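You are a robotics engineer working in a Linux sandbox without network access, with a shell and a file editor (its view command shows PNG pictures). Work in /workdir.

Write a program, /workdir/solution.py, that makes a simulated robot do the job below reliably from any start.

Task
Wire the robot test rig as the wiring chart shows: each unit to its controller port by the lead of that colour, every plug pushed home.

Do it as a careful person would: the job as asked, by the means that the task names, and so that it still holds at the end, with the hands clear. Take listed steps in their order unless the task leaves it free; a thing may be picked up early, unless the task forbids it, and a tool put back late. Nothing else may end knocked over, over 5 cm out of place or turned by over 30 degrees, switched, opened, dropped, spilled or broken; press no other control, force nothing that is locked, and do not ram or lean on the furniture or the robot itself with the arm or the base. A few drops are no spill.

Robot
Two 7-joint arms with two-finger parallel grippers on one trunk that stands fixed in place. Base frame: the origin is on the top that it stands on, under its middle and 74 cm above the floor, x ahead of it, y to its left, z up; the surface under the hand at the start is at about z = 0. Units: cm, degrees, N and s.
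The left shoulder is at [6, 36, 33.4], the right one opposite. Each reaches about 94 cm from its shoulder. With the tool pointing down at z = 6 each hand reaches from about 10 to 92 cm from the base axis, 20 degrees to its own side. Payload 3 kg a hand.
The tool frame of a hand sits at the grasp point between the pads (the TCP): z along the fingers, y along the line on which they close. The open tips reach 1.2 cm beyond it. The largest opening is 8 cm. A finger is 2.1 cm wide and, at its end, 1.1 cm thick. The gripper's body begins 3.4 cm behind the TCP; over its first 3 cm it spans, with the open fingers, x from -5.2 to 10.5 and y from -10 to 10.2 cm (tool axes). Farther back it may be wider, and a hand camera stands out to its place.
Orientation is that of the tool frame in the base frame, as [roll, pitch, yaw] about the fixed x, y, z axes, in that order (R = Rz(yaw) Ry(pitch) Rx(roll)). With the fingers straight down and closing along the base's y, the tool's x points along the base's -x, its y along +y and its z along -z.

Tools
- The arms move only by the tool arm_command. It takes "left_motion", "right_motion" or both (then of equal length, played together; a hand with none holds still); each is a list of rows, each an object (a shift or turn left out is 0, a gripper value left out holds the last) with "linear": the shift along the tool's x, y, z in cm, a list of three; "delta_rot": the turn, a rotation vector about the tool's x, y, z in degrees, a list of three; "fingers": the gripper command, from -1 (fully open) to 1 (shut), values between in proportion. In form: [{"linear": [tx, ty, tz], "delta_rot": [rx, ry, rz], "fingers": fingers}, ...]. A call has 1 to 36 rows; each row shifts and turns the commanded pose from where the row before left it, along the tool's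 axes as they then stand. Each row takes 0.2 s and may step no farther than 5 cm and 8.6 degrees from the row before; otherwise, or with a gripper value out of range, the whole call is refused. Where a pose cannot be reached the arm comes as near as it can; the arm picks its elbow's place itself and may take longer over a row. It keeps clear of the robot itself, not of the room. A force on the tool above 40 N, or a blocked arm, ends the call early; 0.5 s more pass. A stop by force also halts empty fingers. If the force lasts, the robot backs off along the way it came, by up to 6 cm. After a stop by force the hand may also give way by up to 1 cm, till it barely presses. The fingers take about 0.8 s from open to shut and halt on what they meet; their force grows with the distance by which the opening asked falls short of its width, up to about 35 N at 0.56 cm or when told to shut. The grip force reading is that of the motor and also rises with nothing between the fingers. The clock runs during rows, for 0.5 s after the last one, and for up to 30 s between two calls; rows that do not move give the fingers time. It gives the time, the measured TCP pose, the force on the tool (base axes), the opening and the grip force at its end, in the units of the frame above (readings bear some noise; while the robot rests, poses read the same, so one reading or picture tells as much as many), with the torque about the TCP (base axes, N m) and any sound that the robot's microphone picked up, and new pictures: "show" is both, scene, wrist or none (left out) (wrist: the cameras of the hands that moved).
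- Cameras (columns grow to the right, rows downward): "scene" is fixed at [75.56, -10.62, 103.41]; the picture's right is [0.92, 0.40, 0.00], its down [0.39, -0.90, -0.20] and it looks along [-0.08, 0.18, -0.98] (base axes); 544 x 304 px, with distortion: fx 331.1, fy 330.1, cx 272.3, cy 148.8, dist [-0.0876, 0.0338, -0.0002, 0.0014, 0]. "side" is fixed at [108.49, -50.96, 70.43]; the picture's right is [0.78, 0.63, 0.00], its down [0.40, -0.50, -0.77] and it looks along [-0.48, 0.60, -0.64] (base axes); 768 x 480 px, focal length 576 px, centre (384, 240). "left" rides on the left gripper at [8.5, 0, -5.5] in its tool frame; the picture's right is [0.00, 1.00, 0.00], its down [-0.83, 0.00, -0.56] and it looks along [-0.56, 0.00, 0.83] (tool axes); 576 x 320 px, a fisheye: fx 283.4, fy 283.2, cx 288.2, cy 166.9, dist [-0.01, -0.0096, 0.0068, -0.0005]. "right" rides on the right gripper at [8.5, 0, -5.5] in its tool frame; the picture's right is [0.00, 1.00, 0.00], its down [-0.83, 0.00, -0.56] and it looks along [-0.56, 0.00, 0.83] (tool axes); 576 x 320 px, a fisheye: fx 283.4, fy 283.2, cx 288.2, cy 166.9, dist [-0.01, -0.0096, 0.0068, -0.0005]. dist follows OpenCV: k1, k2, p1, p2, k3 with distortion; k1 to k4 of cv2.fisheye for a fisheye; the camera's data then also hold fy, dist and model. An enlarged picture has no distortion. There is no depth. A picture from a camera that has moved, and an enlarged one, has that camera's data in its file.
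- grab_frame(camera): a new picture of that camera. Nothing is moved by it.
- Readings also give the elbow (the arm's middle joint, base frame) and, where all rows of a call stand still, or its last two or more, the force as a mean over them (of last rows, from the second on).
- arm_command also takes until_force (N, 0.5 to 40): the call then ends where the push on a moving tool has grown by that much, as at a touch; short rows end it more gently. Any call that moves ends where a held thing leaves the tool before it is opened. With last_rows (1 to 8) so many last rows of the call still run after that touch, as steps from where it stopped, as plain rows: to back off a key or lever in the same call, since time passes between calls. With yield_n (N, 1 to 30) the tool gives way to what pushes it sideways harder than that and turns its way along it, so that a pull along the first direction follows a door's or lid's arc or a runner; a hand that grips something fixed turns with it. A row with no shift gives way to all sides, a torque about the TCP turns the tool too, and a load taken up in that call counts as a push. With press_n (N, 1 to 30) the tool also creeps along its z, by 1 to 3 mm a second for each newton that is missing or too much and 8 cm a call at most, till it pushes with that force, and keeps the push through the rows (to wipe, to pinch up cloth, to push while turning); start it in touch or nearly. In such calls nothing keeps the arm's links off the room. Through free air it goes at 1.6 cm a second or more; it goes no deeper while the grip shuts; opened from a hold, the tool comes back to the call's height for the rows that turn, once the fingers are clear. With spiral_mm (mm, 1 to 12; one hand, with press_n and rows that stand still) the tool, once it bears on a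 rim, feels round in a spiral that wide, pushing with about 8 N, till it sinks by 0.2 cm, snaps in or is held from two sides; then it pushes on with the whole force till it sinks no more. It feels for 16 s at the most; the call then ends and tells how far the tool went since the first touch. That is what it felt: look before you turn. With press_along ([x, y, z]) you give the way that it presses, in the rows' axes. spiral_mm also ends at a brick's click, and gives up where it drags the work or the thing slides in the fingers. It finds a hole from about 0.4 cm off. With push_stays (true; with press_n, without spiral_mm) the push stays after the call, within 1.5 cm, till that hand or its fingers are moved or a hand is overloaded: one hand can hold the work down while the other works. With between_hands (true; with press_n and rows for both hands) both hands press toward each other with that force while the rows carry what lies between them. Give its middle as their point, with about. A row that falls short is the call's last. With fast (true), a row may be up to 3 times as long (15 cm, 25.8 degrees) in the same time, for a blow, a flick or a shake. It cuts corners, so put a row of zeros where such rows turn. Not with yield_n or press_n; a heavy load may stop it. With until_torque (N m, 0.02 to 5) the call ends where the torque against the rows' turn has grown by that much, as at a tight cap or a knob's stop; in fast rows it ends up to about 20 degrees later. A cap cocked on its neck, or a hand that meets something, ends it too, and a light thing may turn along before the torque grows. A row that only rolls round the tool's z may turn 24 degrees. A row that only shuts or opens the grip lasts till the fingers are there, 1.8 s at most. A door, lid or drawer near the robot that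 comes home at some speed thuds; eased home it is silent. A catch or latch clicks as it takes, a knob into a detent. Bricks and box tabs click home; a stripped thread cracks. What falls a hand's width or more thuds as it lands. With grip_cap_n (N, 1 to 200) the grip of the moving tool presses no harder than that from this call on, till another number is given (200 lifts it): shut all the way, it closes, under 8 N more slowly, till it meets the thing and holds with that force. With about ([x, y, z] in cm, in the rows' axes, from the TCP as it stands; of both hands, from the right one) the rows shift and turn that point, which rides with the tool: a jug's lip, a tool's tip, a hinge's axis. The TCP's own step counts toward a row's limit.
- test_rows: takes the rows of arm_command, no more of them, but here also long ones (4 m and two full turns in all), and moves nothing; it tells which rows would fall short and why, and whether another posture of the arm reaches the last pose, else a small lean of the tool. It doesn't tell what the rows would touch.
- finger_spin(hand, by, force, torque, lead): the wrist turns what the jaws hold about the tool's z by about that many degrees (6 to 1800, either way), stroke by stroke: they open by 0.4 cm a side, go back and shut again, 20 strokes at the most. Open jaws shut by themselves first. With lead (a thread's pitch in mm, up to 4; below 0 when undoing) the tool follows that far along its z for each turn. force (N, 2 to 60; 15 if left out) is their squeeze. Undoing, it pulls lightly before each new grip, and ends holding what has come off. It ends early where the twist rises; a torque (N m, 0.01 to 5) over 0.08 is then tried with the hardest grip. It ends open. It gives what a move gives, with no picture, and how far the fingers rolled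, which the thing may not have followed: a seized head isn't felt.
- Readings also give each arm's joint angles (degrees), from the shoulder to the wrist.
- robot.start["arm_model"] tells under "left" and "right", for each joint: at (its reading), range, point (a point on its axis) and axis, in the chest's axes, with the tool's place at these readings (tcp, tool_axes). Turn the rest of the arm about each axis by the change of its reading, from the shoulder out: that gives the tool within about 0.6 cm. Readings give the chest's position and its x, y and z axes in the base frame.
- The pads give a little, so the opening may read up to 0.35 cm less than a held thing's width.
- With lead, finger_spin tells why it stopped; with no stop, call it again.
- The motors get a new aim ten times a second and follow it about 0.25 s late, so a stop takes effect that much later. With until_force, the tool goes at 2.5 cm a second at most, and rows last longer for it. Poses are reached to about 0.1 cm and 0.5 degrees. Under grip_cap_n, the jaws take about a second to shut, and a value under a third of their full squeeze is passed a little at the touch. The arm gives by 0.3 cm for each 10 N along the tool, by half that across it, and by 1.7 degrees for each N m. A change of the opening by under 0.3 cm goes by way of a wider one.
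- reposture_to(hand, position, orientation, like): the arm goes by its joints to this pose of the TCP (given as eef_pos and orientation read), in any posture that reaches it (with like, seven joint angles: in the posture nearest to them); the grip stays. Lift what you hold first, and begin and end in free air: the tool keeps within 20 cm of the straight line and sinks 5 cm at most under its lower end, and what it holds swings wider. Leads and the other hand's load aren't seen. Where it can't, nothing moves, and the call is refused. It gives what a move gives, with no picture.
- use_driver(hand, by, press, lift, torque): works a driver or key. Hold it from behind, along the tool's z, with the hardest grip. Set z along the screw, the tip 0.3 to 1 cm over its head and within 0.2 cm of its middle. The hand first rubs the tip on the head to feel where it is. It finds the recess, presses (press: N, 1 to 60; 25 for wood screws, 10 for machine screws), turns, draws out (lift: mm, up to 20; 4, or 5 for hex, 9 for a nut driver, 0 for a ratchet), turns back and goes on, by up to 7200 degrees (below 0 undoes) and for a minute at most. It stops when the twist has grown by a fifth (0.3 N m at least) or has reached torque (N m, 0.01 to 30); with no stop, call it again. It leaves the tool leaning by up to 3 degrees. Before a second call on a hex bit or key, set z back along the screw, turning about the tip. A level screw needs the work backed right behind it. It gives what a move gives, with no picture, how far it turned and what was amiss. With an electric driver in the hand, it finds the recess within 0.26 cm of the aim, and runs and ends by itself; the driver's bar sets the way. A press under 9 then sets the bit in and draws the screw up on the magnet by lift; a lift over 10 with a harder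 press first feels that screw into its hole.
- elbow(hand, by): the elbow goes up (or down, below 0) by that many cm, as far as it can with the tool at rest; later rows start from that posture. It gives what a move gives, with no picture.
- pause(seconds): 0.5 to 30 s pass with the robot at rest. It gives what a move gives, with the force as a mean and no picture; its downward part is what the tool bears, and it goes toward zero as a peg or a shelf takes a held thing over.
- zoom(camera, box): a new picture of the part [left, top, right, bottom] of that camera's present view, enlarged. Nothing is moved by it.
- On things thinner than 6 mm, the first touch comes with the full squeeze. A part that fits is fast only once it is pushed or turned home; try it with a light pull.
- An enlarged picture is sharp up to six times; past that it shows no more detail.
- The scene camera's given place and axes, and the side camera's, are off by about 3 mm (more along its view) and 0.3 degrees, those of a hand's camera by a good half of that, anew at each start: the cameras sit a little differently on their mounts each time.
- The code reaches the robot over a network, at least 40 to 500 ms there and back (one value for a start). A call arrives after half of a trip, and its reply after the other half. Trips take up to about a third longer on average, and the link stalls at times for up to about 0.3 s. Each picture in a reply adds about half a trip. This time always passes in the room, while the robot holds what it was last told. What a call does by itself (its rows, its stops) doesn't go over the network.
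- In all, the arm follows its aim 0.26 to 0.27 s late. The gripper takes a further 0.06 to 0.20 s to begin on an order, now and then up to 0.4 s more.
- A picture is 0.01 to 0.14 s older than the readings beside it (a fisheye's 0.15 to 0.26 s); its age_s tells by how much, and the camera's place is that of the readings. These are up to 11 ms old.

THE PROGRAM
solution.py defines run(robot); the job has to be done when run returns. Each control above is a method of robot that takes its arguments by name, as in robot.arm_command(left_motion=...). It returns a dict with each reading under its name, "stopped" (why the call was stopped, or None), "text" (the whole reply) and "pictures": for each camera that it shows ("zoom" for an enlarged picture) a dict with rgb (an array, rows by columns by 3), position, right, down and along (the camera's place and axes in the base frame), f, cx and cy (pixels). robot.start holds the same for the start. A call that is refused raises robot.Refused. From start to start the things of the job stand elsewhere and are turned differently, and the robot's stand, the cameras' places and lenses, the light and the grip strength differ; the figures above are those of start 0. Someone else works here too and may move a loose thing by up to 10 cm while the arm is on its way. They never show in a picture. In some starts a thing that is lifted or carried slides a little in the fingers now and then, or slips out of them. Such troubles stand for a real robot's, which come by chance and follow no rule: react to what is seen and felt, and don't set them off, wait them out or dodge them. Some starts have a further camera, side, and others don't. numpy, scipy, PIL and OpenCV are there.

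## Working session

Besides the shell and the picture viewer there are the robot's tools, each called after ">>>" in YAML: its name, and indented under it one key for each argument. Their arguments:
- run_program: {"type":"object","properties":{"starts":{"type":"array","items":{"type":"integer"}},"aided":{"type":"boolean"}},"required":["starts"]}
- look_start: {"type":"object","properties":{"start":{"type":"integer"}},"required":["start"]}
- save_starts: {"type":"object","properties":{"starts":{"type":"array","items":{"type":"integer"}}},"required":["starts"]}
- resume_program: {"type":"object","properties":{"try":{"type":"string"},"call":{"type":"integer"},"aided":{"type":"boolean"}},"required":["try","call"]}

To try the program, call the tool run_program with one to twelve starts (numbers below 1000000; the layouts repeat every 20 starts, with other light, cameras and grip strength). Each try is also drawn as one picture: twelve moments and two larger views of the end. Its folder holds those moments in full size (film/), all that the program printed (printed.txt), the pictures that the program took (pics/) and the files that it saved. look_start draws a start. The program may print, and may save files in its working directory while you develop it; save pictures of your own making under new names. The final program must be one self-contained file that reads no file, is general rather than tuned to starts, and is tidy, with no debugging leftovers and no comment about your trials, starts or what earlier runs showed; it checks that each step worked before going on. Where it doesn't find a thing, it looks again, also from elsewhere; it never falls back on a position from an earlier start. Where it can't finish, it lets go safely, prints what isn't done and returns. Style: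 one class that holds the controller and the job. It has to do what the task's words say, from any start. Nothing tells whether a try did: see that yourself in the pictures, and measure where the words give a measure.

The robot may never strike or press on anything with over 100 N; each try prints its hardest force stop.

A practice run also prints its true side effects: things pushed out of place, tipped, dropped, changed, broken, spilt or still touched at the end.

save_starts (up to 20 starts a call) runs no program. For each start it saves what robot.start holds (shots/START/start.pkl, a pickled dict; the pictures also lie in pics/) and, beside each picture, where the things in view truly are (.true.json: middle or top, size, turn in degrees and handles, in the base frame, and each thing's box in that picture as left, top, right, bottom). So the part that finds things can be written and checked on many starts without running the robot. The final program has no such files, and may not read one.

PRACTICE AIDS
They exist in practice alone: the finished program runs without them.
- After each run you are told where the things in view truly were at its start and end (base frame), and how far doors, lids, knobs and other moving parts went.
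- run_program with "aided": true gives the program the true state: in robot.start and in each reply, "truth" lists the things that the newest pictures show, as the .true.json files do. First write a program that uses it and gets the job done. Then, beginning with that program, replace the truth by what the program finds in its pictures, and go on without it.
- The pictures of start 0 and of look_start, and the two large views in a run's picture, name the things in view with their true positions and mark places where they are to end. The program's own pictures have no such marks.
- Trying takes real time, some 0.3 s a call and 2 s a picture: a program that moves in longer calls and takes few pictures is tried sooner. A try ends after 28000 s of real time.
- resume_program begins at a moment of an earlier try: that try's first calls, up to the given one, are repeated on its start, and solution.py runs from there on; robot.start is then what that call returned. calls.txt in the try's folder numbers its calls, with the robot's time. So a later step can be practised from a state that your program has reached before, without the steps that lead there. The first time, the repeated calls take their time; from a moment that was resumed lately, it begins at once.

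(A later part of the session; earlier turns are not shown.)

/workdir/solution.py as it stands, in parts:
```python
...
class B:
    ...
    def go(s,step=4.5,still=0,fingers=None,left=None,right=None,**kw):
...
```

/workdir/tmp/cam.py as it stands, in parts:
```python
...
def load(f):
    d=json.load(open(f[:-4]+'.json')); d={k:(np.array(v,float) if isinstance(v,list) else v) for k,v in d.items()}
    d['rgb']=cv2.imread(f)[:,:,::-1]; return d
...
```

```bash
cd /workdir; mkdir -p src
cat > src/00_head.py <<'E'
"""Wires the robot test rig: reads the chart, then plugs each lead into its unit and its port.

Places are in the rig's frame, in cm: the origin lies on the table under the middle of the
controller's front, x points out of the sockets, y along the row and z up. A hand's pose is
[x, y, z, heading, tilt]. The heading is the bearing of the camera's side of the hand, and a
positive tilt leans the hand toward that side. A plug is held with its cable under the camera,
so its heading is the bearing of its cable, and its place is the front of its body.
"""
import cv2
import numpy as np
from scipy.ndimage import map_coordinates, maximum_filter
from scipy.optimize import least_squares, minimize
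from scipy.spatial.transform import Rotation

HANDS = ("left", "right")
SIDE = {"left": 1, "right": -1}
UP = np.array([0.0, 0.0, 1.0])

# The rig and its chart.
SOCKET_NAMES = ("battery", "left drive", "sonar", "port 1", "port 2", "port 3", "port 4",
                "port 5", "port 6", "line sensor", "right drive", "servo")
SOCKET_Y = np.array([-30.9, -22.8, -15.0, -8.5, -5.1, -1.7, 1.7, 5.1, 8.5, 15.0, 22.8, 30.9])
PORTS = range(3, 9)
SOCKET_Z = 2.8
WHEEL = np.array([-2.9, 22.8, 7.05])
CHART_DOTS = np.array([-18.3, -13.7, -9.1, -5.27, -3.16, -1.05, 1.05, 3.16, 5.27, 9.1, 13.7, 18.3])
CHART_DOT_Z = 17.8
CHART_SLOPE = np.array([-0.5, 0.0, 0.866])

# The leads. HUES gives each colour as (log blue/red, log green/red), relative to the table's.
HUES = {"red": (-1.1, -1.3), "yellow": (-1.3, -0.03), "green": (0.45, 1.1),
        "blue": (1.8, 0.8), "purple": (0.8, -0.5), "white": (0.4, 0.15)}
COLOURS = tuple(HUES)
PIN = {"red": 1.0, "yellow": 1.0, "green": 1.0, "blue": 1.4, "purple": 1.4, "white": 1.4}
PLUG_PROFILE = ((0.0, 2.5, 2.8, 2.81, 3.6, 3.61, 9.0), (0.65, 0.65, 0.5, 0.4, 0.28, 0.2, 0.2))
PLUG_RADIUS = 0.65
PLUG_LENGTH = 3.6

E
cat > src/10_motion.py <<'E'

class Trouble(Exception):
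    """A step did not go as planned; the job looks again and goes on."""


class RigWiring:
    """The controller of both arms and the wiring job."""

    def __init__(self, robot):
        self.robot = robot
        self.reading = robot.start
        self.origin = np.zeros(3)
        self.axes = np.eye(3)
        self.mount = {hand: np.zeros(6) for hand in HANDS}
        self.aim = {hand: self.measured_frame(hand) for hand in HANDS}
        self.wiring = {}
        self.plugged = set()

    # ------------------------------------------------------------------ poses and motion

    @staticmethod
    def bearing(degrees):
        return np.array([np.cos(np.radians(degrees)), np.sin(np.radians(degrees)), 0.0])

    @staticmethod
    def tool_axes(pose):
        return Rotation.from_euler("ZYX", [pose[3], pose[4], 180], degrees=True).as_matrix()

    @staticmethod
    def unwrap(hand, heading):
        """The heading on the turn that this hand's wrist can make."""
        middle = 70 * SIDE[hand]
        return (heading - middle + 180) % 360 - 180 + middle

    def measured_frame(self, hand):
        turn = Rotation.from_euler("xyz", self.reading[hand + "_orientation"], degrees=True)
        return np.array(self.reading[hand + "_eef_pos"], float), turn.as_matrix()

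    def to_rig(self, frame):
        return self.axes.T @ (frame[0] - self.origin), self.axes.T @ frame[1]

    def pose(self, hand):
        """The pose that the hand is commanded to hold."""
        position, axes = self.to_rig(self.aim[hand])
        heading, tilt, _ = Rotation.from_matrix(axes).as_euler("ZYX", degrees=True)
        return np.array([*position, self.unwrap(hand, heading), tilt])

    def rows(self, hand, poses):
        position, axes = self.aim[hand]
        rows = []
        for pose in poses:
            there, turned = self.origin + self.axes @ pose[:3], self.axes @ self.tool_axes(pose)
            turn = Rotation.from_matrix(axes.T @ turned).as_rotvec(degrees=True)
            rows.append({"linear": (axes.T @ (there - position)).tolist(), "delta_rot": turn.tolist()})
            position, axes = there, turned
        return rows

    def path(self, hand, way, step):
        """Poses through the waypoints of way, each no farther than a row may go."""
        here, poses = self.pose(hand), []
        for there in np.atleast_2d(np.array(way, float)):
            shift = there - here
            count = int(np.ceil(max(np.linalg.norm(shift[:3]) / step, np.linalg.norm(shift[3:]) / 7.5, 0.1)))
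            poses += [here + shift * (i + 1) / count for i in range(count)]
            here = there
        return poses

    def move(self, ways, step=4.0, opening=None, settle=0, **options):
        """Leads each hand of ways through its waypoints; opening (cm) is set at the outset."""
        paths = {hand: self.path(hand, way, step) for hand, way in ways.items()}
        count = max(map(len, paths.values())) + settle
        for first in range(0, count, 36):
            last = min(first + 36, count)
            motion = {}
            for hand, poses in paths.items():
                part = [poses[min(i, len(poses) - 1)] for i in range(first, last)]
                motion[hand + "_motion"] = self.rows(hand, part)
                if opening is not None:
                    motion[hand + "_motion"][0]["fingers"] = 1 - opening / 4
                self.aim[hand] = (self.origin + self.axes @ part[-1][:3], self.axes @ self.tool_axes(part[-1]))
            self.reading = self.robot.arm_command(**motion, **options)
            if self.reading["stopped"]:
                for hand in ways:
                    self.aim[hand] = self.measured_frame(hand)
                if "until_force" not in options:
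                    raise Trouble(self.reading["stopped"])
                return

E
cat > src/20_camera.py <<'E'
    # ------------------------------------------------------------------ pictures

    def view(self, hand, picture):
        """A hand camera's picture with its place in the rig's frame, mounting error taken out."""
        axes = np.column_stack([picture["right"], picture["down"], picture["along"]])
        position = np.array(picture["position"]) + axes @ self.mount[hand][:3]
        axes = axes @ Rotation.from_rotvec(self.mount[hand][3:], degrees=True).as_matrix()
        position, axes = self.to_rig((position, axes))
        return {**picture, "hand": hand, "raw": picture, "eye": position, "axes": axes}

    def frame(self, hand):
        return self.view(hand, self.robot.grab_frame(camera=hand)["pictures"][hand])

    def zoom(self, hand, box):
        return self.view(hand, self.robot.zoom(camera=hand, box=list(box))["pictures"]["zoom"])

    @staticmethod
    def project(view, points):
        x, y, z = np.moveaxis((points - view["eye"]) @ view["axes"], -1, 0)
        if view.get("model") == "fisheye":
            radius = np.maximum(np.hypot(x, y), 1e-9)
            angle = np.arctan2(radius, z)
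            scale = angle * np.polyval([*view["dist"][::-1], 1], angle ** 2) / radius
        else:
            scale = 1 / np.maximum(z, 1e-3)
        return np.stack([view["cx"] + view["f"] * x * scale,
                         view["cy"] + view.get("fy", view["f"]) * y * scale], -1)

    def sample(self, view, points):
        """The picture's colours at a two-dimensional array of points; black outside of it."""
        pixels = self.project(view, points).astype(np.float32)
        return cv2.remap(view["rgb"].astype(np.float32), pixels, None, cv2.INTER_LINEAR)

    @staticmethod
    def grid(origin, first, first_steps, second, second_steps):
        return (np.asarray(origin, float) + np.multiply.outer(first_steps, first)[:, None]
                + np.multiply.outer(second_steps, second)[None])

    @staticmethod
    def ring(inner, outer, cell):
        """A kernel that takes the mean between two radii."""
        steps = np.arange(-np.ceil(outer / cell), np.ceil(outer / cell) + 1) * cell
        radius = np.hypot(*np.meshgrid(steps, steps))
        kernel = ((radius >= inner) & (radius <= outer)).astype(np.float32)
        return kernel / kernel.sum()

    @staticmethod
    def hue(rgb):
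        """(log blue/red, log green/red, log brightness) of each pixel."""
        log = np.log(rgb + 8.0)
        return np.stack([log[..., 2] - log[..., 0], log[..., 1] - log[..., 0],
                         np.log(rgb.max(-1) + 8.0)], -1).astype(np.float32)

E
cat > src/30_rig.py <<'E'
    # ------------------------------------------------------------------ the rig and its chart

    def set_frame(self, x, y, yaw):
        self.origin = np.array([x, y, 0.0])
        self.axes = Rotation.from_euler("z", yaw, degrees=True).as_matrix()

    def find_wheels(self, views):
        """The rig's x, y and yaw from its two yellow wheels in black tyres, or None."""
        cell = 0.2
        points = self.grid([15, -50, WHEEL[2]], [1, 0, 0], np.arange(0, 55, cell),
                           [0, 1, 0], np.arange(0, 120, cell))
        score = np.zeros(points.shape[:2], np.float32)
        for view in views:
            rgb = self.sample(view, points)
            table = np.median(self.hue(view["rgb"][40:180, 140:440].astype(np.float32)), (0, 1))
            blue, green, light = np.moveaxis(self.hue(rgb) - table, -1, 0)
            yellow = ((blue < -0.4) & (abs(green) < 0.3) & (light > -0.6)).astype(np.float32)
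            black = ((light < -0.7) & rgb.any(-1)).astype(np.float32)
            score = np.maximum(score, cv2.filter2D(yellow, -1, self.ring(0, 1.4, cell))
                               * cv2.filter2D(black, -1, self.ring(1.6, 2.3, cell)))
        peaks = (score == maximum_filter(score, 21)) & (score > 0.2)
        found = list(zip(points[peaks], score[peaks]))
        pairs = [(p + q, a, b) for a, p in found for b, q in found
                 if abs(np.linalg.norm(b - a) - 2 * WHEEL[1]) < 1.5 and b[1] - a[1] > 35]
        if not pairs:
            return None
        _, right, left = max(pairs, key=lambda pair: pair[0])
        yaw = np.degrees(np.arctan2(right[0] - left[0], left[1] - right[1]))
        return (*((left + right) / 2 - WHEEL[0] * self.bearing(yaw))[:2], yaw)

    def find_sockets(self, view, reach):
        """Where the picture shows each socket's mouth, within reach of its expected place."""
        cell, found = 0.025, []
        steps = np.arange(-reach - 0.6, reach + 0.6, cell)
        margin = int(0.6 / cell)
        for index, y in enumerate(SOCKET_Y):
            points = self.grid([0, y, SOCKET_Z], [0, 1, 0], steps, UP, steps)
            sight = view["eye"] - [0, y, SOCKET_Z]
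            rgb = self.sample(view, points)
            if not rgb.any(-1).all() or sight[0] < 0.4 * np.linalg.norm(sight):
                continue
            blue = np.log(rgb[..., 2] + 8)
            dark = np.maximum(*(cv2.filter2D(blue, -1, self.ring(r + 0.08, r + 0.26, cell))
                                - cv2.filter2D(blue, -1, self.ring(0, r, cell)) for r in (0.2, 0.3)))
            dark = dark[margin:-margin, margin:-margin]
            at = np.add(np.unravel_index(dark.argmax(), dark.shape), margin)
            around = blue[self.ring_mask(blue.shape, at, 0.42 / cell, 0.58 / cell)]
            if dark.max() > max(0.15, 3 * around.std()) and margin < at.min() and at.max() < len(steps) - margin - 1:
                found.append((index, self.project(view, points[tuple(at)])))
        return found

    @staticmethod
    def ring_mask(shape, middle, inner, outer):
        radius = np.hypot(*(np.indices(shape) - np.reshape(middle, (2, 1, 1))))
        return (radius >= inner) & (radius <= outer)

    def calibrate(self, views):
        """Fits the rig's place and both cameras' mounting errors to the sockets in the views."""
        def apply(values):
            self.set_frame(*values[:3])
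            self.mount = {"left": values[3:9], "right": values[9:15]}

        def misses(values):
            apply(values)
            result = [values[3:] / np.tile([0.2] * 3 + [0.2] * 3, 2)]
            for view, found in sightings:
                view = self.view(view["hand"], view["raw"])
                for index, pixel in found:
                    result.append((self.project(view, np.array([0, SOCKET_Y[index], SOCKET_Z])) - pixel) / 0.6)
            return np.concatenate(result)

        yaw = np.degrees(np.arctan2(self.axes[1, 0], self.axes[0, 0]))
        values = np.array([*self.origin[:2], yaw, *self.mount["left"], *self.mount["right"]])
        for reach in (0.9, 0.3):
            sightings = [(view, self.find_sockets(self.view(view["hand"], view["raw"]), reach)) for view in views]
            values = least_squares(misses, values, loss="soft_l1", f_scale=2.0).x
            apply(values)
        counts = [sum(len(found) for view, found in sightings if view["hand"] == hand) for hand in HANDS]
        return min(counts) >= 6 and np.median(abs(misses(values)[12:])) < 1.5

    def find_rig(self):
        """Turns both cameras toward the sockets and fixes the rig's frame."""
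        for x, y in ((62, 7), (56, 0), (66, 14), (60, -6)):
            self.set_frame(0, 0, 0)
            self.move({hand: [x, y + 21 * SIDE[hand], 30, 0, -5] for hand in HANDS}, opening=8, settle=2)
            place = self.find_wheels([self.frame(hand) for hand in HANDS])
            if place is None:
                continue
            self.set_frame(*place)
            views = []
            for out, z, heading, tilt in ((8, 25, 0, 0), (5, 13, 28, 0), (4, 10, 0, 12), (5, 13, -28, 0)):
                self.move({hand: [out, (18 if hand == "left" else -16) + 0.15 * heading, z, heading, tilt]
                           for hand in HANDS}, settle=2)
                views += [self.zoom(hand, (158, 60, 418, 230)) for hand in HANDS]
            if self.calibrate(views):
                return
        raise Trouble("the rig was not found")

    def read_dots(self, view):
        """The colour of the chart's dot for each socket, or None where they are not all clear."""
        cell = 0.15
        best = (0.0, None)
        paper = np.median(self.hue(self.sample(view, self.grid(
            [-12, 0, 4], [0, 1, 0], np.arange(-8, 8, 0.5), CHART_SLOPE, np.arange(2, 12, 0.5)))), (0, 1))
        inks = np.array([(-1.0, -1.1), (-1.2, -0.15), (0.15, 0.9), (1.2, 0.5), (0.35, -0.55)])
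        inks /= np.linalg.norm(inks, axis=1, keepdims=True)
        across, upward = np.arange(-34, 34, cell), np.arange(-6, 6, cell)
        for yaw in np.arange(-16, 17, 2.0):
            turn = Rotation.from_euler("z", yaw, degrees=True).as_matrix()
            for x in np.arange(-32, -11, 1.0):
                points = self.grid([x, 0, CHART_DOT_Z], turn[:, 1], across, turn @ CHART_SLOPE, upward)
                tint = (self.hue(self.sample(view, points)) - paper)[..., :2]
                inked = np.clip((np.linalg.norm(tint, axis=-1) - 0.2) / 0.3, 0, 1).astype(np.float32)
                dots = cv2.filter2D(inked, -1, self.ring(0, 0.45, cell))
                ends = dots * (1 - np.roll(dots, -9, 1)) * np.minimum(2 * np.roll(dots, 8, 1), 1)
                offsets = np.round(CHART_DOTS / cell).astype(int)
                total = sum(np.roll(ends, -offset, 0) for offset in offsets)[offsets[-1]:offsets[0]]
                if total.max() > best[0]:
                    i, j = np.unravel_index(total.argmax(), total.shape)
                    spots = cv2.blur(tint, (3, 3))[i + offsets[-1] + offsets, j]
                    best = (total.max(), spots)
        if best[1] is None:
            return None
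        colours = [COLOURS[np.argmax(inks @ spot)] if np.linalg.norm(spot) > 0.25 else "white" for spot in best[1]]
        ports = sorted(colours[i] for i in PORTS)
        units = sorted(colour for i, colour in enumerate(colours) if i not in PORTS)
        return colours if ports == units == sorted(COLOURS) else None

    def read_chart(self):
        """Reads which two sockets each lead joins."""
        hand = "left" if self.origin[1] > 0 else "right"
        other = "right" if hand == "left" else "left"
        for x, y, z, tilt in ((4, 0, 24, 28), (6, 5, 27, 25), (6, -5, 27, 25), (2, 0, 28, 20)):
            self.move({other: self.rest(other), hand: [self.pose(hand) + 6 * np.eye(5)[2], [x, y, z, 0, tilt]]}, settle=2)
            colours = self.read_dots(self.zoom(hand, (110, 60, 466, 320)))
            if colours:
                self.wiring = {colour: [i for i in range(12) if colours[i] == colour] for colour in COLOURS}
                return
        raise Trouble("the chart could not be read")

    def rest(self, hand):
        """Where a hand waits, out of the other one's way."""
        return np.array([6, 48 * SIDE[hand] - self.origin[1] / 2, 30, 0, -10])

E
cat > tmp/off.py <<'E'
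import sys,glob,types,time; sys.path.insert(0,'tmp')
from cam import load
import numpy as np, cv2
def module():
    src=''.join(open(f).read() for f in sorted(glob.glob('src/[0-9]*.py')))
    m=types.ModuleType('sol'); exec(compile(src,'sol','exec'),m.__dict__); return m
def job(m):
    r=types.SimpleNamespace(start={h+k:v for h in ('left','right') for k,v in (('_eef_pos',[50,0,30]),('_orientation',[180,0,180]))})
    return m.RigWiring(r)
E
cat > tmp/t.py <<'E'
import sys; sys.path.insert(0,'tmp')
from off import *
m=module()
for r in sorted(glob.glob('runs/006_*')):
    j=job(m); t=time.time()
    pl=j.find_wheels([j.view(h,load(f'{r}/pics/001_{h}.png')) for h in ('left','right')])
    j.set_frame(*pl)
    v=j.view('right',load(f'{r}/pics/007_zoom.png'))
    print(r[9:],np.round(pl,2),''.join(c[0] for c in j.read_dots(v) or '?'),round(time.time()-t,1),[i for i,_ in j.find_sockets(v,0.9)])
E
python3 tmp/t.py
```

```text
start1 [41.4  -2.91 -0.26] rybrwygbpwgp 1.9 [1, 2, 3, 4, 5, 6, 7, 8, 9, 10, 11]
start12 [36.2  -2.69  0.25] rybrwygbpwgp 1.9 [0, 1, 2, 3, 4, 5, 6, 7, 8, 9, 10, 11]
start16 [46.1  11.93  0.5 ] rybrwygbpwgp 2.2 [0, 1, 2, 3, 4, 5, 6, 7, 8, 9]
start17 [45.8  -2.89  0.25] rybrwygbpwgp 1.9 [1, 2, 3, 4, 5, 6, 7, 8, 9, 10, 11]
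start19 [46.   16.76 -0.75] rybrwygbpwgp 1.9 [0, 1, 2, 3, 4, 5, 6, 7, 8]
start2 [46.1   2.17 -0.5 ] rybrwygbpwgp 1.8 [0, 1, 2, 3, 4, 5, 6, 7, 8, 9]
start25 [41.1  -3.17  0.5 ] rybrwygbpwgp 1.9 [1, 2, 3, 4, 5, 6, 7, 8, 9, 10, 11]
start33 [45.8   2.21  0.25] rybrwygbpwgp 1.9 [0, 1, 2, 3, 4, 5, 6, 7, 8, 9, 10]
start4 [45.9   2.23  0.5 ] rybrwygbpwgp 1.9 [0, 1, 2, 3, 4, 5, 6, 7, 8, 9, 10]
start51 [36.1 -2.8  0. ] rybrwygbpwgp 1.9 [0, 1, 2, 3, 4, 5, 6, 7, 8, 9, 10, 11]
start7 [36.1  2.2  0. ] rybrwygbpwgp 1.9 [0, 1, 2, 3, 4, 5, 6, 7, 8, 9, 10, 11]
start9 [45.8  16.79 -0.25] rybrwygbpwgp 2.0 [0, 1, 2, 3, 4, 5, 6, 7, 8]
```

```bash
cd /workdir && ls -la . src tmp runs | head -120
```

```text
.:
total 40
drwxr-xr-x  8 agent agent 4096 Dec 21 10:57 .
drwxr-xr-x 22 root  root  4096 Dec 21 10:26 ..
drwxr-xr-x  2 agent agent 4096 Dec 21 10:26 pics
drwxr-xr-x 19 agent agent 4096 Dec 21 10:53 runs
drwxr-xr-x 22 agent agent 4096 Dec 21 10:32 shots
-rw-r--r--  1 agent agent 2489 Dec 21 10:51 solution.py
drwxr-xr-x  2 agent agent 4096 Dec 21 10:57 src
drwxr-xr-x  3 agent agent 4096 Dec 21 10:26 start0
drwxr-xr-x  2 agent agent 4096 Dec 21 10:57 tmp

runs:
total 76
drwxr-xr-x 19 agent agent 4096 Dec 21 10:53 .
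drwxr-xr-x  8 agent agent 4096 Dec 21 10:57 ..
drwxr-xr-x  4 agent agent 4096 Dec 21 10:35 002_start0
drwxr-xr-x  4 agent agent 4096 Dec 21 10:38 003_start0
drwxr-xr-x  4 agent agent 4096 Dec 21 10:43 004_start0
drwxr-xr-x  4 agent agent 4096 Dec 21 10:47 005_start0
drwxr-xr-x  4 agent agent 4096 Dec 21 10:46 005_start20
drwxr-xr-x  4 agent agent 4096 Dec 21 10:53 006_start1
drwxr-xr-x  4 agent agent 4096 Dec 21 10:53 006_start12
drwxr-xr-x  4 agent agent 4096 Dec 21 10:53 006_start16
drwxr-xr-x  4 agent agent 4096 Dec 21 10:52 006_start17
drwxr-xr-x  4 agent agent 4096 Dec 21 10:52 006_start19
drwxr-xr-x  4 agent agent 4096 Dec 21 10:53 006_start2
drwxr-xr-x  4 agent agent 4096 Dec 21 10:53 006_start25
drwxr-xr-x  4 agent agent 4096 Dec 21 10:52 006_start33
drwxr-xr-x  4 agent agent 4096 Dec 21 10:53 006_start4
drwxr-xr-x  4 agent agent 4096 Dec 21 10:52 006_start51
drwxr-xr-x  4 agent agent 4096 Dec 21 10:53 006_start7
drwxr-xr-x  4 agent agent 4096 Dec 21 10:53 006_start9

src:
total 32
drwxr-xr-x 2 agent agent 4096 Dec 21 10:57 .
drwxr-xr-x 8 agent agent 4096 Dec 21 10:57 ..
-rw-r--r-- 1 agent agent 1838 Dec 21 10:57 00_head.py
-rw-r--r-- 1 agent agent 3837 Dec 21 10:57 10_motion.py
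-rw-r--r-- 1 agent agent 2598 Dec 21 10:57 20_camera.py
-rw-r--r-- 1 agent agent 8275 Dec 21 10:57 30_rig.py

tmp:
total 6040
drwxr-xr-x 2 agent agent   4096 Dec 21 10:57 .
drwxr-xr-x 8 agent agent   4096 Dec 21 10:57 ..
-rw-r--r-- 1 agent agent 847590 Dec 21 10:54 a.png
-rw-r--r-- 1 agent agent 576486 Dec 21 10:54 b.png
-rw-r--r-- 1 agent agent   1770 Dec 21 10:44 base.py
-rw-r--r-- 1 agent agent   2164 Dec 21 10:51 base2.py
-rw-r--r-- 1 agent agent   1427 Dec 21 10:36 cam.py
-rw-r--r-- 1 agent agent 231725 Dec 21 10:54 m.jpg
-rw-r--r-- 1 agent agent 451472 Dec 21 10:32 m_left_0.jpg
-rw-r--r-- 1 agent agent 310209 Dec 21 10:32 m_left_1.jpg
-rw-r--r-- 1 agent agent 456161 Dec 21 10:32 m_right_0.jpg
-rw-r--r-- 1 agent agent 311966 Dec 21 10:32 m_right_1.jpg
-rw-r--r-- 1 agent agent 534216 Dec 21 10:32 m_scene_0.jpg
-rw-r--r-- 1 agent agent 364485 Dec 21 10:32 m_scene_1.jpg
-rw-r--r-- 1 agent agent 596728 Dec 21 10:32 m_side_0.jpg
-rw-r--r-- 1 agent agent 618446 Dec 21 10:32 m_side_1.jpg
-rw-r--r-- 1 agent agent 614086 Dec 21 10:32 m_side_2.jpg
-rw-r--r-- 1 agent agent 214402 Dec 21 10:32 m_side_3.jpg
-rw-r--r-- 1 agent agent    712 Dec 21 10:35 mo.py
-rw-r--r-- 1 agent agent   1122 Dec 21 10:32 mont.py
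-rw-r--r-- 1 agent agent    444 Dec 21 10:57 off.py
-rw-r--r-- 1 agent agent    437 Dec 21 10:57 t.py
```

```bash
cd /workdir && cat src/00_head.py src/10_motion.py src/20_camera.py
```

```text
"""Wires the robot test rig: reads the chart, then plugs each lead into its unit and its port.

Places are in the rig's frame, in cm: the origin lies on the table under the middle of the
controller's front, x points out of the sockets, y along the row and z up. A hand's pose is
[x, y, z, heading, tilt]. The heading is the bearing of the camera's side of the hand, and a
positive tilt leans the hand toward that side. A plug is held with its cable under the camera,
so its heading is the bearing of its cable, and its place is the front of its body.
"""
import cv2
import numpy as np
from scipy.ndimage import map_coordinates, maximum_filter
from scipy.optimize import least_squares, minimize
from scipy.spatial.transform import Rotation

HANDS = ("left", "right")
SIDE = {"left": 1, "right": -1}
UP = np.array([0.0, 0.0, 1.0])

# The rig and its chart.
SOCKET_NAMES = ("battery", "left drive", "sonar", "port 1", "port 2", "port 3", "port 4",
                "port 5", "port 6", "line sensor", "right drive", "servo")
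SOCKET_Y = np.array([-30.9, -22.8, -15.0, -8.5, -5.1, -1.7, 1.7, 5.1, 8.5, 15.0, 22.8, 30.9])
PORTS = range(3, 9)
SOCKET_Z = 2.8
WHEEL = np.array([-2.9, 22.8, 7.05])
CHART_DOTS = np.array([-18.3, -13.7, -9.1, -5.27, -3.16, -1.05, 1.05, 3.16, 5.27, 9.1, 13.7, 18.3])
CHART_DOT_Z = 17.8
CHART_SLOPE = np.array([-0.5, 0.0, 0.866])

# The leads. HUES gives each colour as (log blue/red, log green/red), relative to the table's.
HUES = {"red": (-1.1, -1.3), "yellow": (-1.3, -0.03), "green": (0.45, 1.1),
        "blue": (1.8, 0.8), "purple": (0.8, -0.5), "white": (0.4, 0.15)}
COLOURS = tuple(HUES)
PIN = {"red": 1.0, "yellow": 1.0, "green": 1.0, "blue": 1.4, "purple": 1.4, "white": 1.4}
PLUG_PROFILE = ((0.0, 2.5, 2.8, 2.81, 3.6, 3.61, 9.0), (0.65, 0.65, 0.5, 0.4, 0.28, 0.2, 0.2))
PLUG_RADIUS = 0.65
PLUG_LENGTH = 3.6


class Trouble(Exception):
    """A step did not go as planned; the job looks again and goes on."""


class RigWiring:
    """The controller of both arms and the wiring job."""

    def __init__(self, robot):
        self.robot = robot
        self.reading = robot.start
        self.origin = np.zeros(3)
        self.axes = np.eye(3)
        self.mount = {hand: np.zeros(6) for hand in HANDS}
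        self.aim = {hand: self.measured_frame(hand) for hand in HANDS}
        self.wiring = {}
        self.plugged = set()

    # ------------------------------------------------------------------ poses and motion

    @staticmethod
    def bearing(degrees):
        return np.array([np.cos(np.radians(degrees)), np.sin(np.radians(degrees)), 0.0])

    @staticmethod
    def tool_axes(pose):
        return Rotation.from_euler("ZYX", [pose[3], pose[4], 180], degrees=True).as_matrix()

    @staticmethod
    def unwrap(hand, heading):
        """The heading on the turn that this hand's wrist can make."""
        middle = 70 * SIDE[hand]
        return (heading - middle + 180) % 360 - 180 + middle

    def measured_frame(self, hand):
        turn = Rotation.from_euler("xyz", self.reading[hand + "_orientation"], degrees=True)
        return np.array(self.reading[hand + "_eef_pos"], float), turn.as_matrix()

    def to_rig(self, frame):
        return self.axes.T @ (frame[0] - self.origin), self.axes.T @ frame[1]

    def pose(self, hand):
        """The pose that the hand is commanded to hold."""
        position, axes = self.to_rig(self.aim[hand])
        heading, tilt, _ = Rotation.from_matrix(axes).as_euler("ZYX", degrees=True)
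        return np.array([*position, self.unwrap(hand, heading), tilt])

    def rows(self, hand, poses):
        position, axes = self.aim[hand]
        rows = []
        for pose in poses:
            there, turned = self.origin + self.axes @ pose[:3], self.axes @ self.tool_axes(pose)
            turn = Rotation.from_matrix(axes.T @ turned).as_rotvec(degrees=True)
            rows.append({"linear": (axes.T @ (there - position)).tolist(), "delta_rot": turn.tolist()})
            position, axes = there, turned
        return rows

    def path(self, hand, way, step):
        """Poses through the waypoints of way, each no farther than a row may go."""
        here, poses = self.pose(hand), []
        for there in np.atleast_2d(np.array(way, float)):
            shift = there - here
            count = int(np.ceil(max(np.linalg.norm(shift[:3]) / step, np.linalg.norm(shift[3:]) / 7.5, 0.1)))
            poses += [here + shift * (i + 1) / count for i in range(count)]
            here = there
        return poses

    def move(self, ways, step=4.0, opening=None, settle=0, **options):
        """Leads each hand of ways through its waypoints; opening (cm) is set at the outset."""
        paths = {hand: self.path(hand, way, step) for hand, way in ways.items()}
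        count = max(map(len, paths.values())) + settle
        for first in range(0, count, 36):
            last = min(first + 36, count)
            motion = {}
            for hand, poses in paths.items():
                part = [poses[min(i, len(poses) - 1)] for i in range(first, last)]
                motion[hand + "_motion"] = self.rows(hand, part)
                if opening is not None:
                    motion[hand + "_motion"][0]["fingers"] = 1 - opening / 4
                self.aim[hand] = (self.origin + self.axes @ part[-1][:3], self.axes @ self.tool_axes(part[-1]))
            self.reading = self.robot.arm_command(**motion, **options)
            if self.reading["stopped"]:
                for hand in ways:
                    self.aim[hand] = self.measured_frame(hand)
                if "until_force" not in options:
                    raise Trouble(self.reading["stopped"])
                return

    # ------------------------------------------------------------------ pictures

    def view(self, hand, picture):
        """A hand camera's picture with its place in the rig's frame, mounting error taken out."""
        axes = np.column_stack([picture["right"], picture["down"], picture["along"]])
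        position = np.array(picture["position"]) + axes @ self.mount[hand][:3]
        axes = axes @ Rotation.from_rotvec(self.mount[hand][3:], degrees=True).as_matrix()
        position, axes = self.to_rig((position, axes))
        return {**picture, "hand": hand, "raw": picture, "eye": position, "axes": axes}

    def frame(self, hand):
        return self.view(hand, self.robot.grab_frame(camera=hand)["pictures"][hand])

    def zoom(self, hand, box):
        return self.view(hand, self.robot.zoom(camera=hand, box=list(box))["pictures"]["zoom"])

    @staticmethod
    def project(view, points):
        x, y, z = np.moveaxis((points - view["eye"]) @ view["axes"], -1, 0)
        if view.get("model") == "fisheye":
            radius = np.maximum(np.hypot(x, y), 1e-9)
            angle = np.arctan2(radius, z)
            scale = angle * np.polyval([*view["dist"][::-1], 1], angle ** 2) / radius
        else:
            scale = 1 / np.maximum(z, 1e-3)
        return np.stack([view["cx"] + view["f"] * x * scale,
                         view["cy"] + view.get("fy", view["f"]) * y * scale], -1)

    def sample(self, view, points):
        """The picture's colours at a two-dimensional array of points; black outside of it."""
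        pixels = self.project(view, points).astype(np.float32)
        return cv2.remap(view["rgb"].astype(np.float32), pixels, None, cv2.INTER_LINEAR)

    @staticmethod
    def grid(origin, first, first_steps, second, second_steps):
        return (np.asarray(origin, float) + np.multiply.outer(first_steps, first)[:, None]
                + np.multiply.outer(second_steps, second)[None])

    @staticmethod
    def ring(inner, outer, cell):
        """A kernel that takes the mean between two radii."""
        steps = np.arange(-np.ceil(outer / cell), np.ceil(outer / cell) + 1) * cell
        radius = np.hypot(*np.meshgrid(steps, steps))
        kernel = ((radius >= inner) & (radius <= outer)).astype(np.float32)
        return kernel / kernel.sum()

    @staticmethod
    def hue(rgb):
        """(log blue/red, log green/red, log brightness) of each pixel."""
        log = np.log(rgb + 8.0)
        return np.stack([log[..., 2] - log[..., 0], log[..., 1] - log[..., 0],
                         np.log(rgb.max(-1) + 8.0)], -1).astype(np.float32)
```

```bash
cd /workdir && cat src/30_rig.py tmp/off.py tmp/cam.py tmp/mo.py
```

```text
    # ------------------------------------------------------------------ the rig and its chart

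    def set_frame(self, x, y, yaw):
        self.origin = np.array([x, y, 0.0])
        self.axes = Rotation.from_euler("z", yaw, degrees=True).as_matrix()

    def find_wheels(self, views):
        """The rig's x, y and yaw from its two yellow wheels in black tyres, or None."""
        cell = 0.2
        points = self.grid([15, -50, WHEEL[2]], [1, 0, 0], np.arange(0, 55, cell),
                           [0, 1, 0], np.arange(0, 120, cell))
        score = np.zeros(points.shape[:2], np.float32)
        for view in views:
            rgb = self.sample(view, points)
            table = np.median(self.hue(view["rgb"][40:180, 140:440].astype(np.float32)), (0, 1))
            blue, green, light = np.moveaxis(self.hue(rgb) - table, -1, 0)
            yellow = ((blue < -0.4) & (abs(green) < 0.3) & (light > -0.6)).astype(np.float32)
            black = ((light < -0.7) & rgb.any(-1)).astype(np.float32)
            score = np.maximum(score, cv2.filter2D(yellow, -1, self.ring(0, 1.4, cell))
                               * cv2.filter2D(black, -1, self.ring(1.6, 2.3, cell)))
        peaks = (score == maximum_filter(score, 21)) & (score > 0.2)
        found = list(zip(points[peaks], score[peaks]))
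        pairs = [(p + q, a, b) for a, p in found for b, q in found
                 if abs(np.linalg.norm(b - a) - 2 * WHEEL[1]) < 1.5 and b[1] - a[1] > 35]
        if not pairs:
            return None
        _, right, left = max(pairs, key=lambda pair: pair[0])
        yaw = np.degrees(np.arctan2(right[0] - left[0], left[1] - right[1]))
        return (*((left + right) / 2 - WHEEL[0] * self.bearing(yaw))[:2], yaw)

    def find_sockets(self, view, reach):
        """Where the picture shows each socket's mouth, within reach of its expected place."""
        cell, found = 0.025, []
        steps = np.arange(-reach - 0.6, reach + 0.6, cell)
        margin = int(0.6 / cell)
        for index, y in enumerate(SOCKET_Y):
            points = self.grid([0, y, SOCKET_Z], [0, 1, 0], steps, UP, steps)
            sight = view["eye"] - [0, y, SOCKET_Z]
            rgb = self.sample(view, points)
            if not rgb.any(-1).all() or sight[0] < 0.4 * np.linalg.norm(sight):
                continue
            blue = np.log(rgb[..., 2] + 8)
            dark = np.maximum(*(cv2.filter2D(blue, -1, self.ring(r + 0.08, r + 0.26, cell))
                                - cv2.filter2D(blue, -1, self.ring(0, r, cell)) for r in (0.2, 0.3)))
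            dark = dark[margin:-margin, margin:-margin]
            at = np.add(np.unravel_index(dark.argmax(), dark.shape), margin)
            around = blue[self.ring_mask(blue.shape, at, 0.42 / cell, 0.58 / cell)]
            if dark.max() > max(0.15, 3 * around.std()) and margin < at.min() and at.max() < len(steps) - margin - 1:
                found.append((index, self.project(view, points[tuple(at)])))
        return found

    @staticmethod
    def ring_mask(shape, middle, inner, outer):
        radius = np.hypot(*(np.indices(shape) - np.reshape(middle, (2, 1, 1))))
        return (radius >= inner) & (radius <= outer)

    def calibrate(self, views):
        """Fits the rig's place and both cameras' mounting errors to the sockets in the views."""
        def apply(values):
            self.set_frame(*values[:3])
            self.mount = {"left": values[3:9], "right": values[9:15]}

        def misses(values):
            apply(values)
            result = [values[3:] / np.tile([0.2] * 3 + [0.2] * 3, 2)]
            for view, found in sightings:
                view = self.view(view["hand"], view["raw"])
                for index, pixel in found:
                    result.append((self.project(view, np.array([0, SOCKET_Y[index], SOCKET_Z])) - pixel) / 0.6)
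            return np.concatenate(result)

        yaw = np.degrees(np.arctan2(self.axes[1, 0], self.axes[0, 0]))
        values = np.array([*self.origin[:2], yaw, *self.mount["left"], *self.mount["right"]])
        for reach in (0.9, 0.3):
            sightings = [(view, self.find_sockets(self.view(view["hand"], view["raw"]), reach)) for view in views]
            values = least_squares(misses, values, loss="soft_l1", f_scale=2.0).x
            apply(values)
        counts = [sum(len(found) for view, found in sightings if view["hand"] == hand) for hand in HANDS]
        return min(counts) >= 6 and np.median(abs(misses(values)[12:])) < 1.5

    def find_rig(self):
        """Turns both cameras toward the sockets and fixes the rig's frame."""
        for x, y in ((62, 7), (56, 0), (66, 14), (60, -6)):
            self.set_frame(0, 0, 0)
            self.move({hand: [x, y + 21 * SIDE[hand], 30, 0, -5] for hand in HANDS}, opening=8, settle=2)
            place = self.find_wheels([self.frame(hand) for hand in HANDS])
            if place is None:
                continue
            self.set_frame(*place)
            views = []
            for out, z, heading, tilt in ((8, 25, 0, 0), (5, 13, 28, 0), (4, 10, 0, 12), (5, 13, -28, 0)):
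                self.move({hand: [out, (18 if hand == "left" else -16) + 0.15 * heading, z, heading, tilt]
                           for hand in HANDS}, settle=2)
                views += [self.zoom(hand, (158, 60, 418, 230)) for hand in HANDS]
            if self.calibrate(views):
                return
        raise Trouble("the rig was not found")

    def read_dots(self, view):
        """The colour of the chart's dot for each socket, or None where they are not all clear."""
        cell = 0.15
        best = (0.0, None)
        paper = np.median(self.hue(self.sample(view, self.grid(
            [-12, 0, 4], [0, 1, 0], np.arange(-8, 8, 0.5), CHART_SLOPE, np.arange(2, 12, 0.5)))), (0, 1))
        inks = np.array([(-1.0, -1.1), (-1.2, -0.15), (0.15, 0.9), (1.2, 0.5), (0.35, -0.55)])
        inks /= np.linalg.norm(inks, axis=1, keepdims=True)
        across, upward = np.arange(-34, 34, cell), np.arange(-6, 6, cell)
        for yaw in np.arange(-16, 17, 2.0):
            turn = Rotation.from_euler("z", yaw, degrees=True).as_matrix()
            for x in np.arange(-32, -11, 1.0):
                points = self.grid([x, 0, CHART_DOT_Z], turn[:, 1], across, turn @ CHART_SLOPE, upward)
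                tint = (self.hue(self.sample(view, points)) - paper)[..., :2]
                inked = np.clip((np.linalg.norm(tint, axis=-1) - 0.2) / 0.3, 0, 1).astype(np.float32)
                dots = cv2.filter2D(inked, -1, self.ring(0, 0.45, cell))
                ends = dots * (1 - np.roll(dots, -9, 1)) * np.minimum(2 * np.roll(dots, 8, 1), 1)
                offsets = np.round(CHART_DOTS / cell).astype(int)
                total = sum(np.roll(ends, -offset, 0) for offset in offsets)[offsets[-1]:offsets[0]]
                if total.max() > best[0]:
                    i, j = np.unravel_index(total.argmax(), total.shape)
                    spots = cv2.blur(tint, (3, 3))[i + offsets[-1] + offsets, j]
                    best = (total.max(), spots)
        if best[1] is None:
            return None
        colours = [COLOURS[np.argmax(inks @ spot)] if np.linalg.norm(spot) > 0.25 else "white" for spot in best[1]]
        ports = sorted(colours[i] for i in PORTS)
        units = sorted(colour for i, colour in enumerate(colours) if i not in PORTS)
        return colours if ports == units == sorted(COLOURS) else None

    def read_chart(self):
        """Reads which two sockets each lead joins."""
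        hand = "left" if self.origin[1] > 0 else "right"
        other = "right" if hand == "left" else "left"
        for x, y, z, tilt in ((4, 0, 24, 28), (6, 5, 27, 25), (6, -5, 27, 25), (2, 0, 28, 20)):
            self.move({other: self.rest(other), hand: [self.pose(hand) + 6 * np.eye(5)[2], [x, y, z, 0, tilt]]}, settle=2)
            colours = self.read_dots(self.zoom(hand, (110, 60, 466, 320)))
            if colours:
                self.wiring = {colour: [i for i in range(12) if colours[i] == colour] for colour in COLOURS}
                return
        raise Trouble("the chart could not be read")

    def rest(self, hand):
        """Where a hand waits, out of the other one's way."""
        return np.array([6, 48 * SIDE[hand] - self.origin[1] / 2, 30, 0, -10])

import sys,glob,types,time; sys.path.insert(0,'tmp')
from cam import load
import numpy as np, cv2
def module():
    src=''.join(open(f).read() for f in sorted(glob.glob('src/[0-9]*.py')))
    m=types.ModuleType('sol'); exec(compile(src,'sol','exec'),m.__dict__); return m
def job(m):
    r=types.SimpleNamespace(start={h+k:v for h in ('left','right') for k,v in (('_eef_pos',[50,0,30]),('_orientation',[180,0,180]))})
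    return m.RigWiring(r)
import numpy as np, json, cv2
def load(f):
    d=json.load(open(f[:-4]+'.json')); d={k:(np.array(v,float) if isinstance(v,list) else v) for k,v in d.items()}
    d['rgb']=cv2.imread(f)[:,:,::-1]; return d
def ray(p,uv):
    uv=np.atleast_2d(np.array(uv,float)); K=np.array([[p['f'],0,p['cx']],[0,p.get('fy',p['f']),p['cy']],[0,0,1]])
    if p.get('model')=='fisheye': n=cv2.fisheye.undistortPoints(uv[:,None],K,np.array(p['dist']))[:,0]
    elif 'dist' in p: n=cv2.undistortPoints(uv[:,None],K,np.array(p['dist']))[:,0]
    else: n=(uv-K[:2,2])/[K[0,0],K[1,1]]
    d=n[:,:1]*p['right']+n[:,1:]*p['down']+p['along']
    return d/np.linalg.norm(d,axis=1,keepdims=True)
def onz(p,uv,z):
    d=ray(p,uv); return p['position']+d*((z-p['position'][2])/d[:,2:])
def proj(p,X):
    X=np.atleast_2d(X)-p['position']; c=np.stack([X@p['right'],X@p['down'],X@p['along']],1)
    K=np.array([[p['f'],0,p['cx']],[0,p.get('fy',p['f']),p['cy']],[0,0,1]])
    if p.get('model')=='fisheye': return cv2.fisheye.projectPoints(c[:,None],np.zeros(3),np.zeros(3),K,np.array(p['dist']))[0][:,0]
    return cv2.projectPoints(c,np.zeros(3),np.zeros(3),K,np.array(p.get('dist',np.zeros(5))))[0][:,0]
def tri(obs):
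    A=np.zeros((3,3));b=np.zeros(3)
    for p,uv in obs:
        d=ray(p,uv)[0]; M=np.eye(3)-np.outer(d,d); A+=M; b+=M@p['position']
    X=np.linalg.solve(A,b)
    return X.round(2),[np.linalg.norm(proj(p,X)[0]-uv).round(1) for p,uv in obs]
import sys,cv2,numpy as np
def mont(files,out,cols=2,scale=1.0):
    ims=[]
    for f in files:
        im=cv2.imread(f)
        if scale!=1: im=cv2.resize(im,None,fx=scale,fy=scale,interpolation=cv2.INTER_CUBIC if scale>1 else cv2.INTER_AREA)
        cv2.putText(im,f.split('/')[-1][:-4],(5,15),0,0.5,(255,0,255),1)
        ims.append(im)
    H=max(i.shape[0] for i in ims);W=max(i.shape[1] for i in ims)
    rows=(len(ims)+cols-1)//cols
    M=np.zeros((rows*H,cols*W,3),np.uint8)
    for j,i in enumerate(ims): M[(j//cols)*H:(j//cols)*H+i.shape[0],(j%cols)*W:(j%cols)*W+i.shape[1]]=i
    cv2.imwrite(out,M,[1,93])
if __name__=='__main__':
    mont(sys.argv[3:],'tmp/m.jpg',int(sys.argv[1]),float(sys.argv[2]))
```

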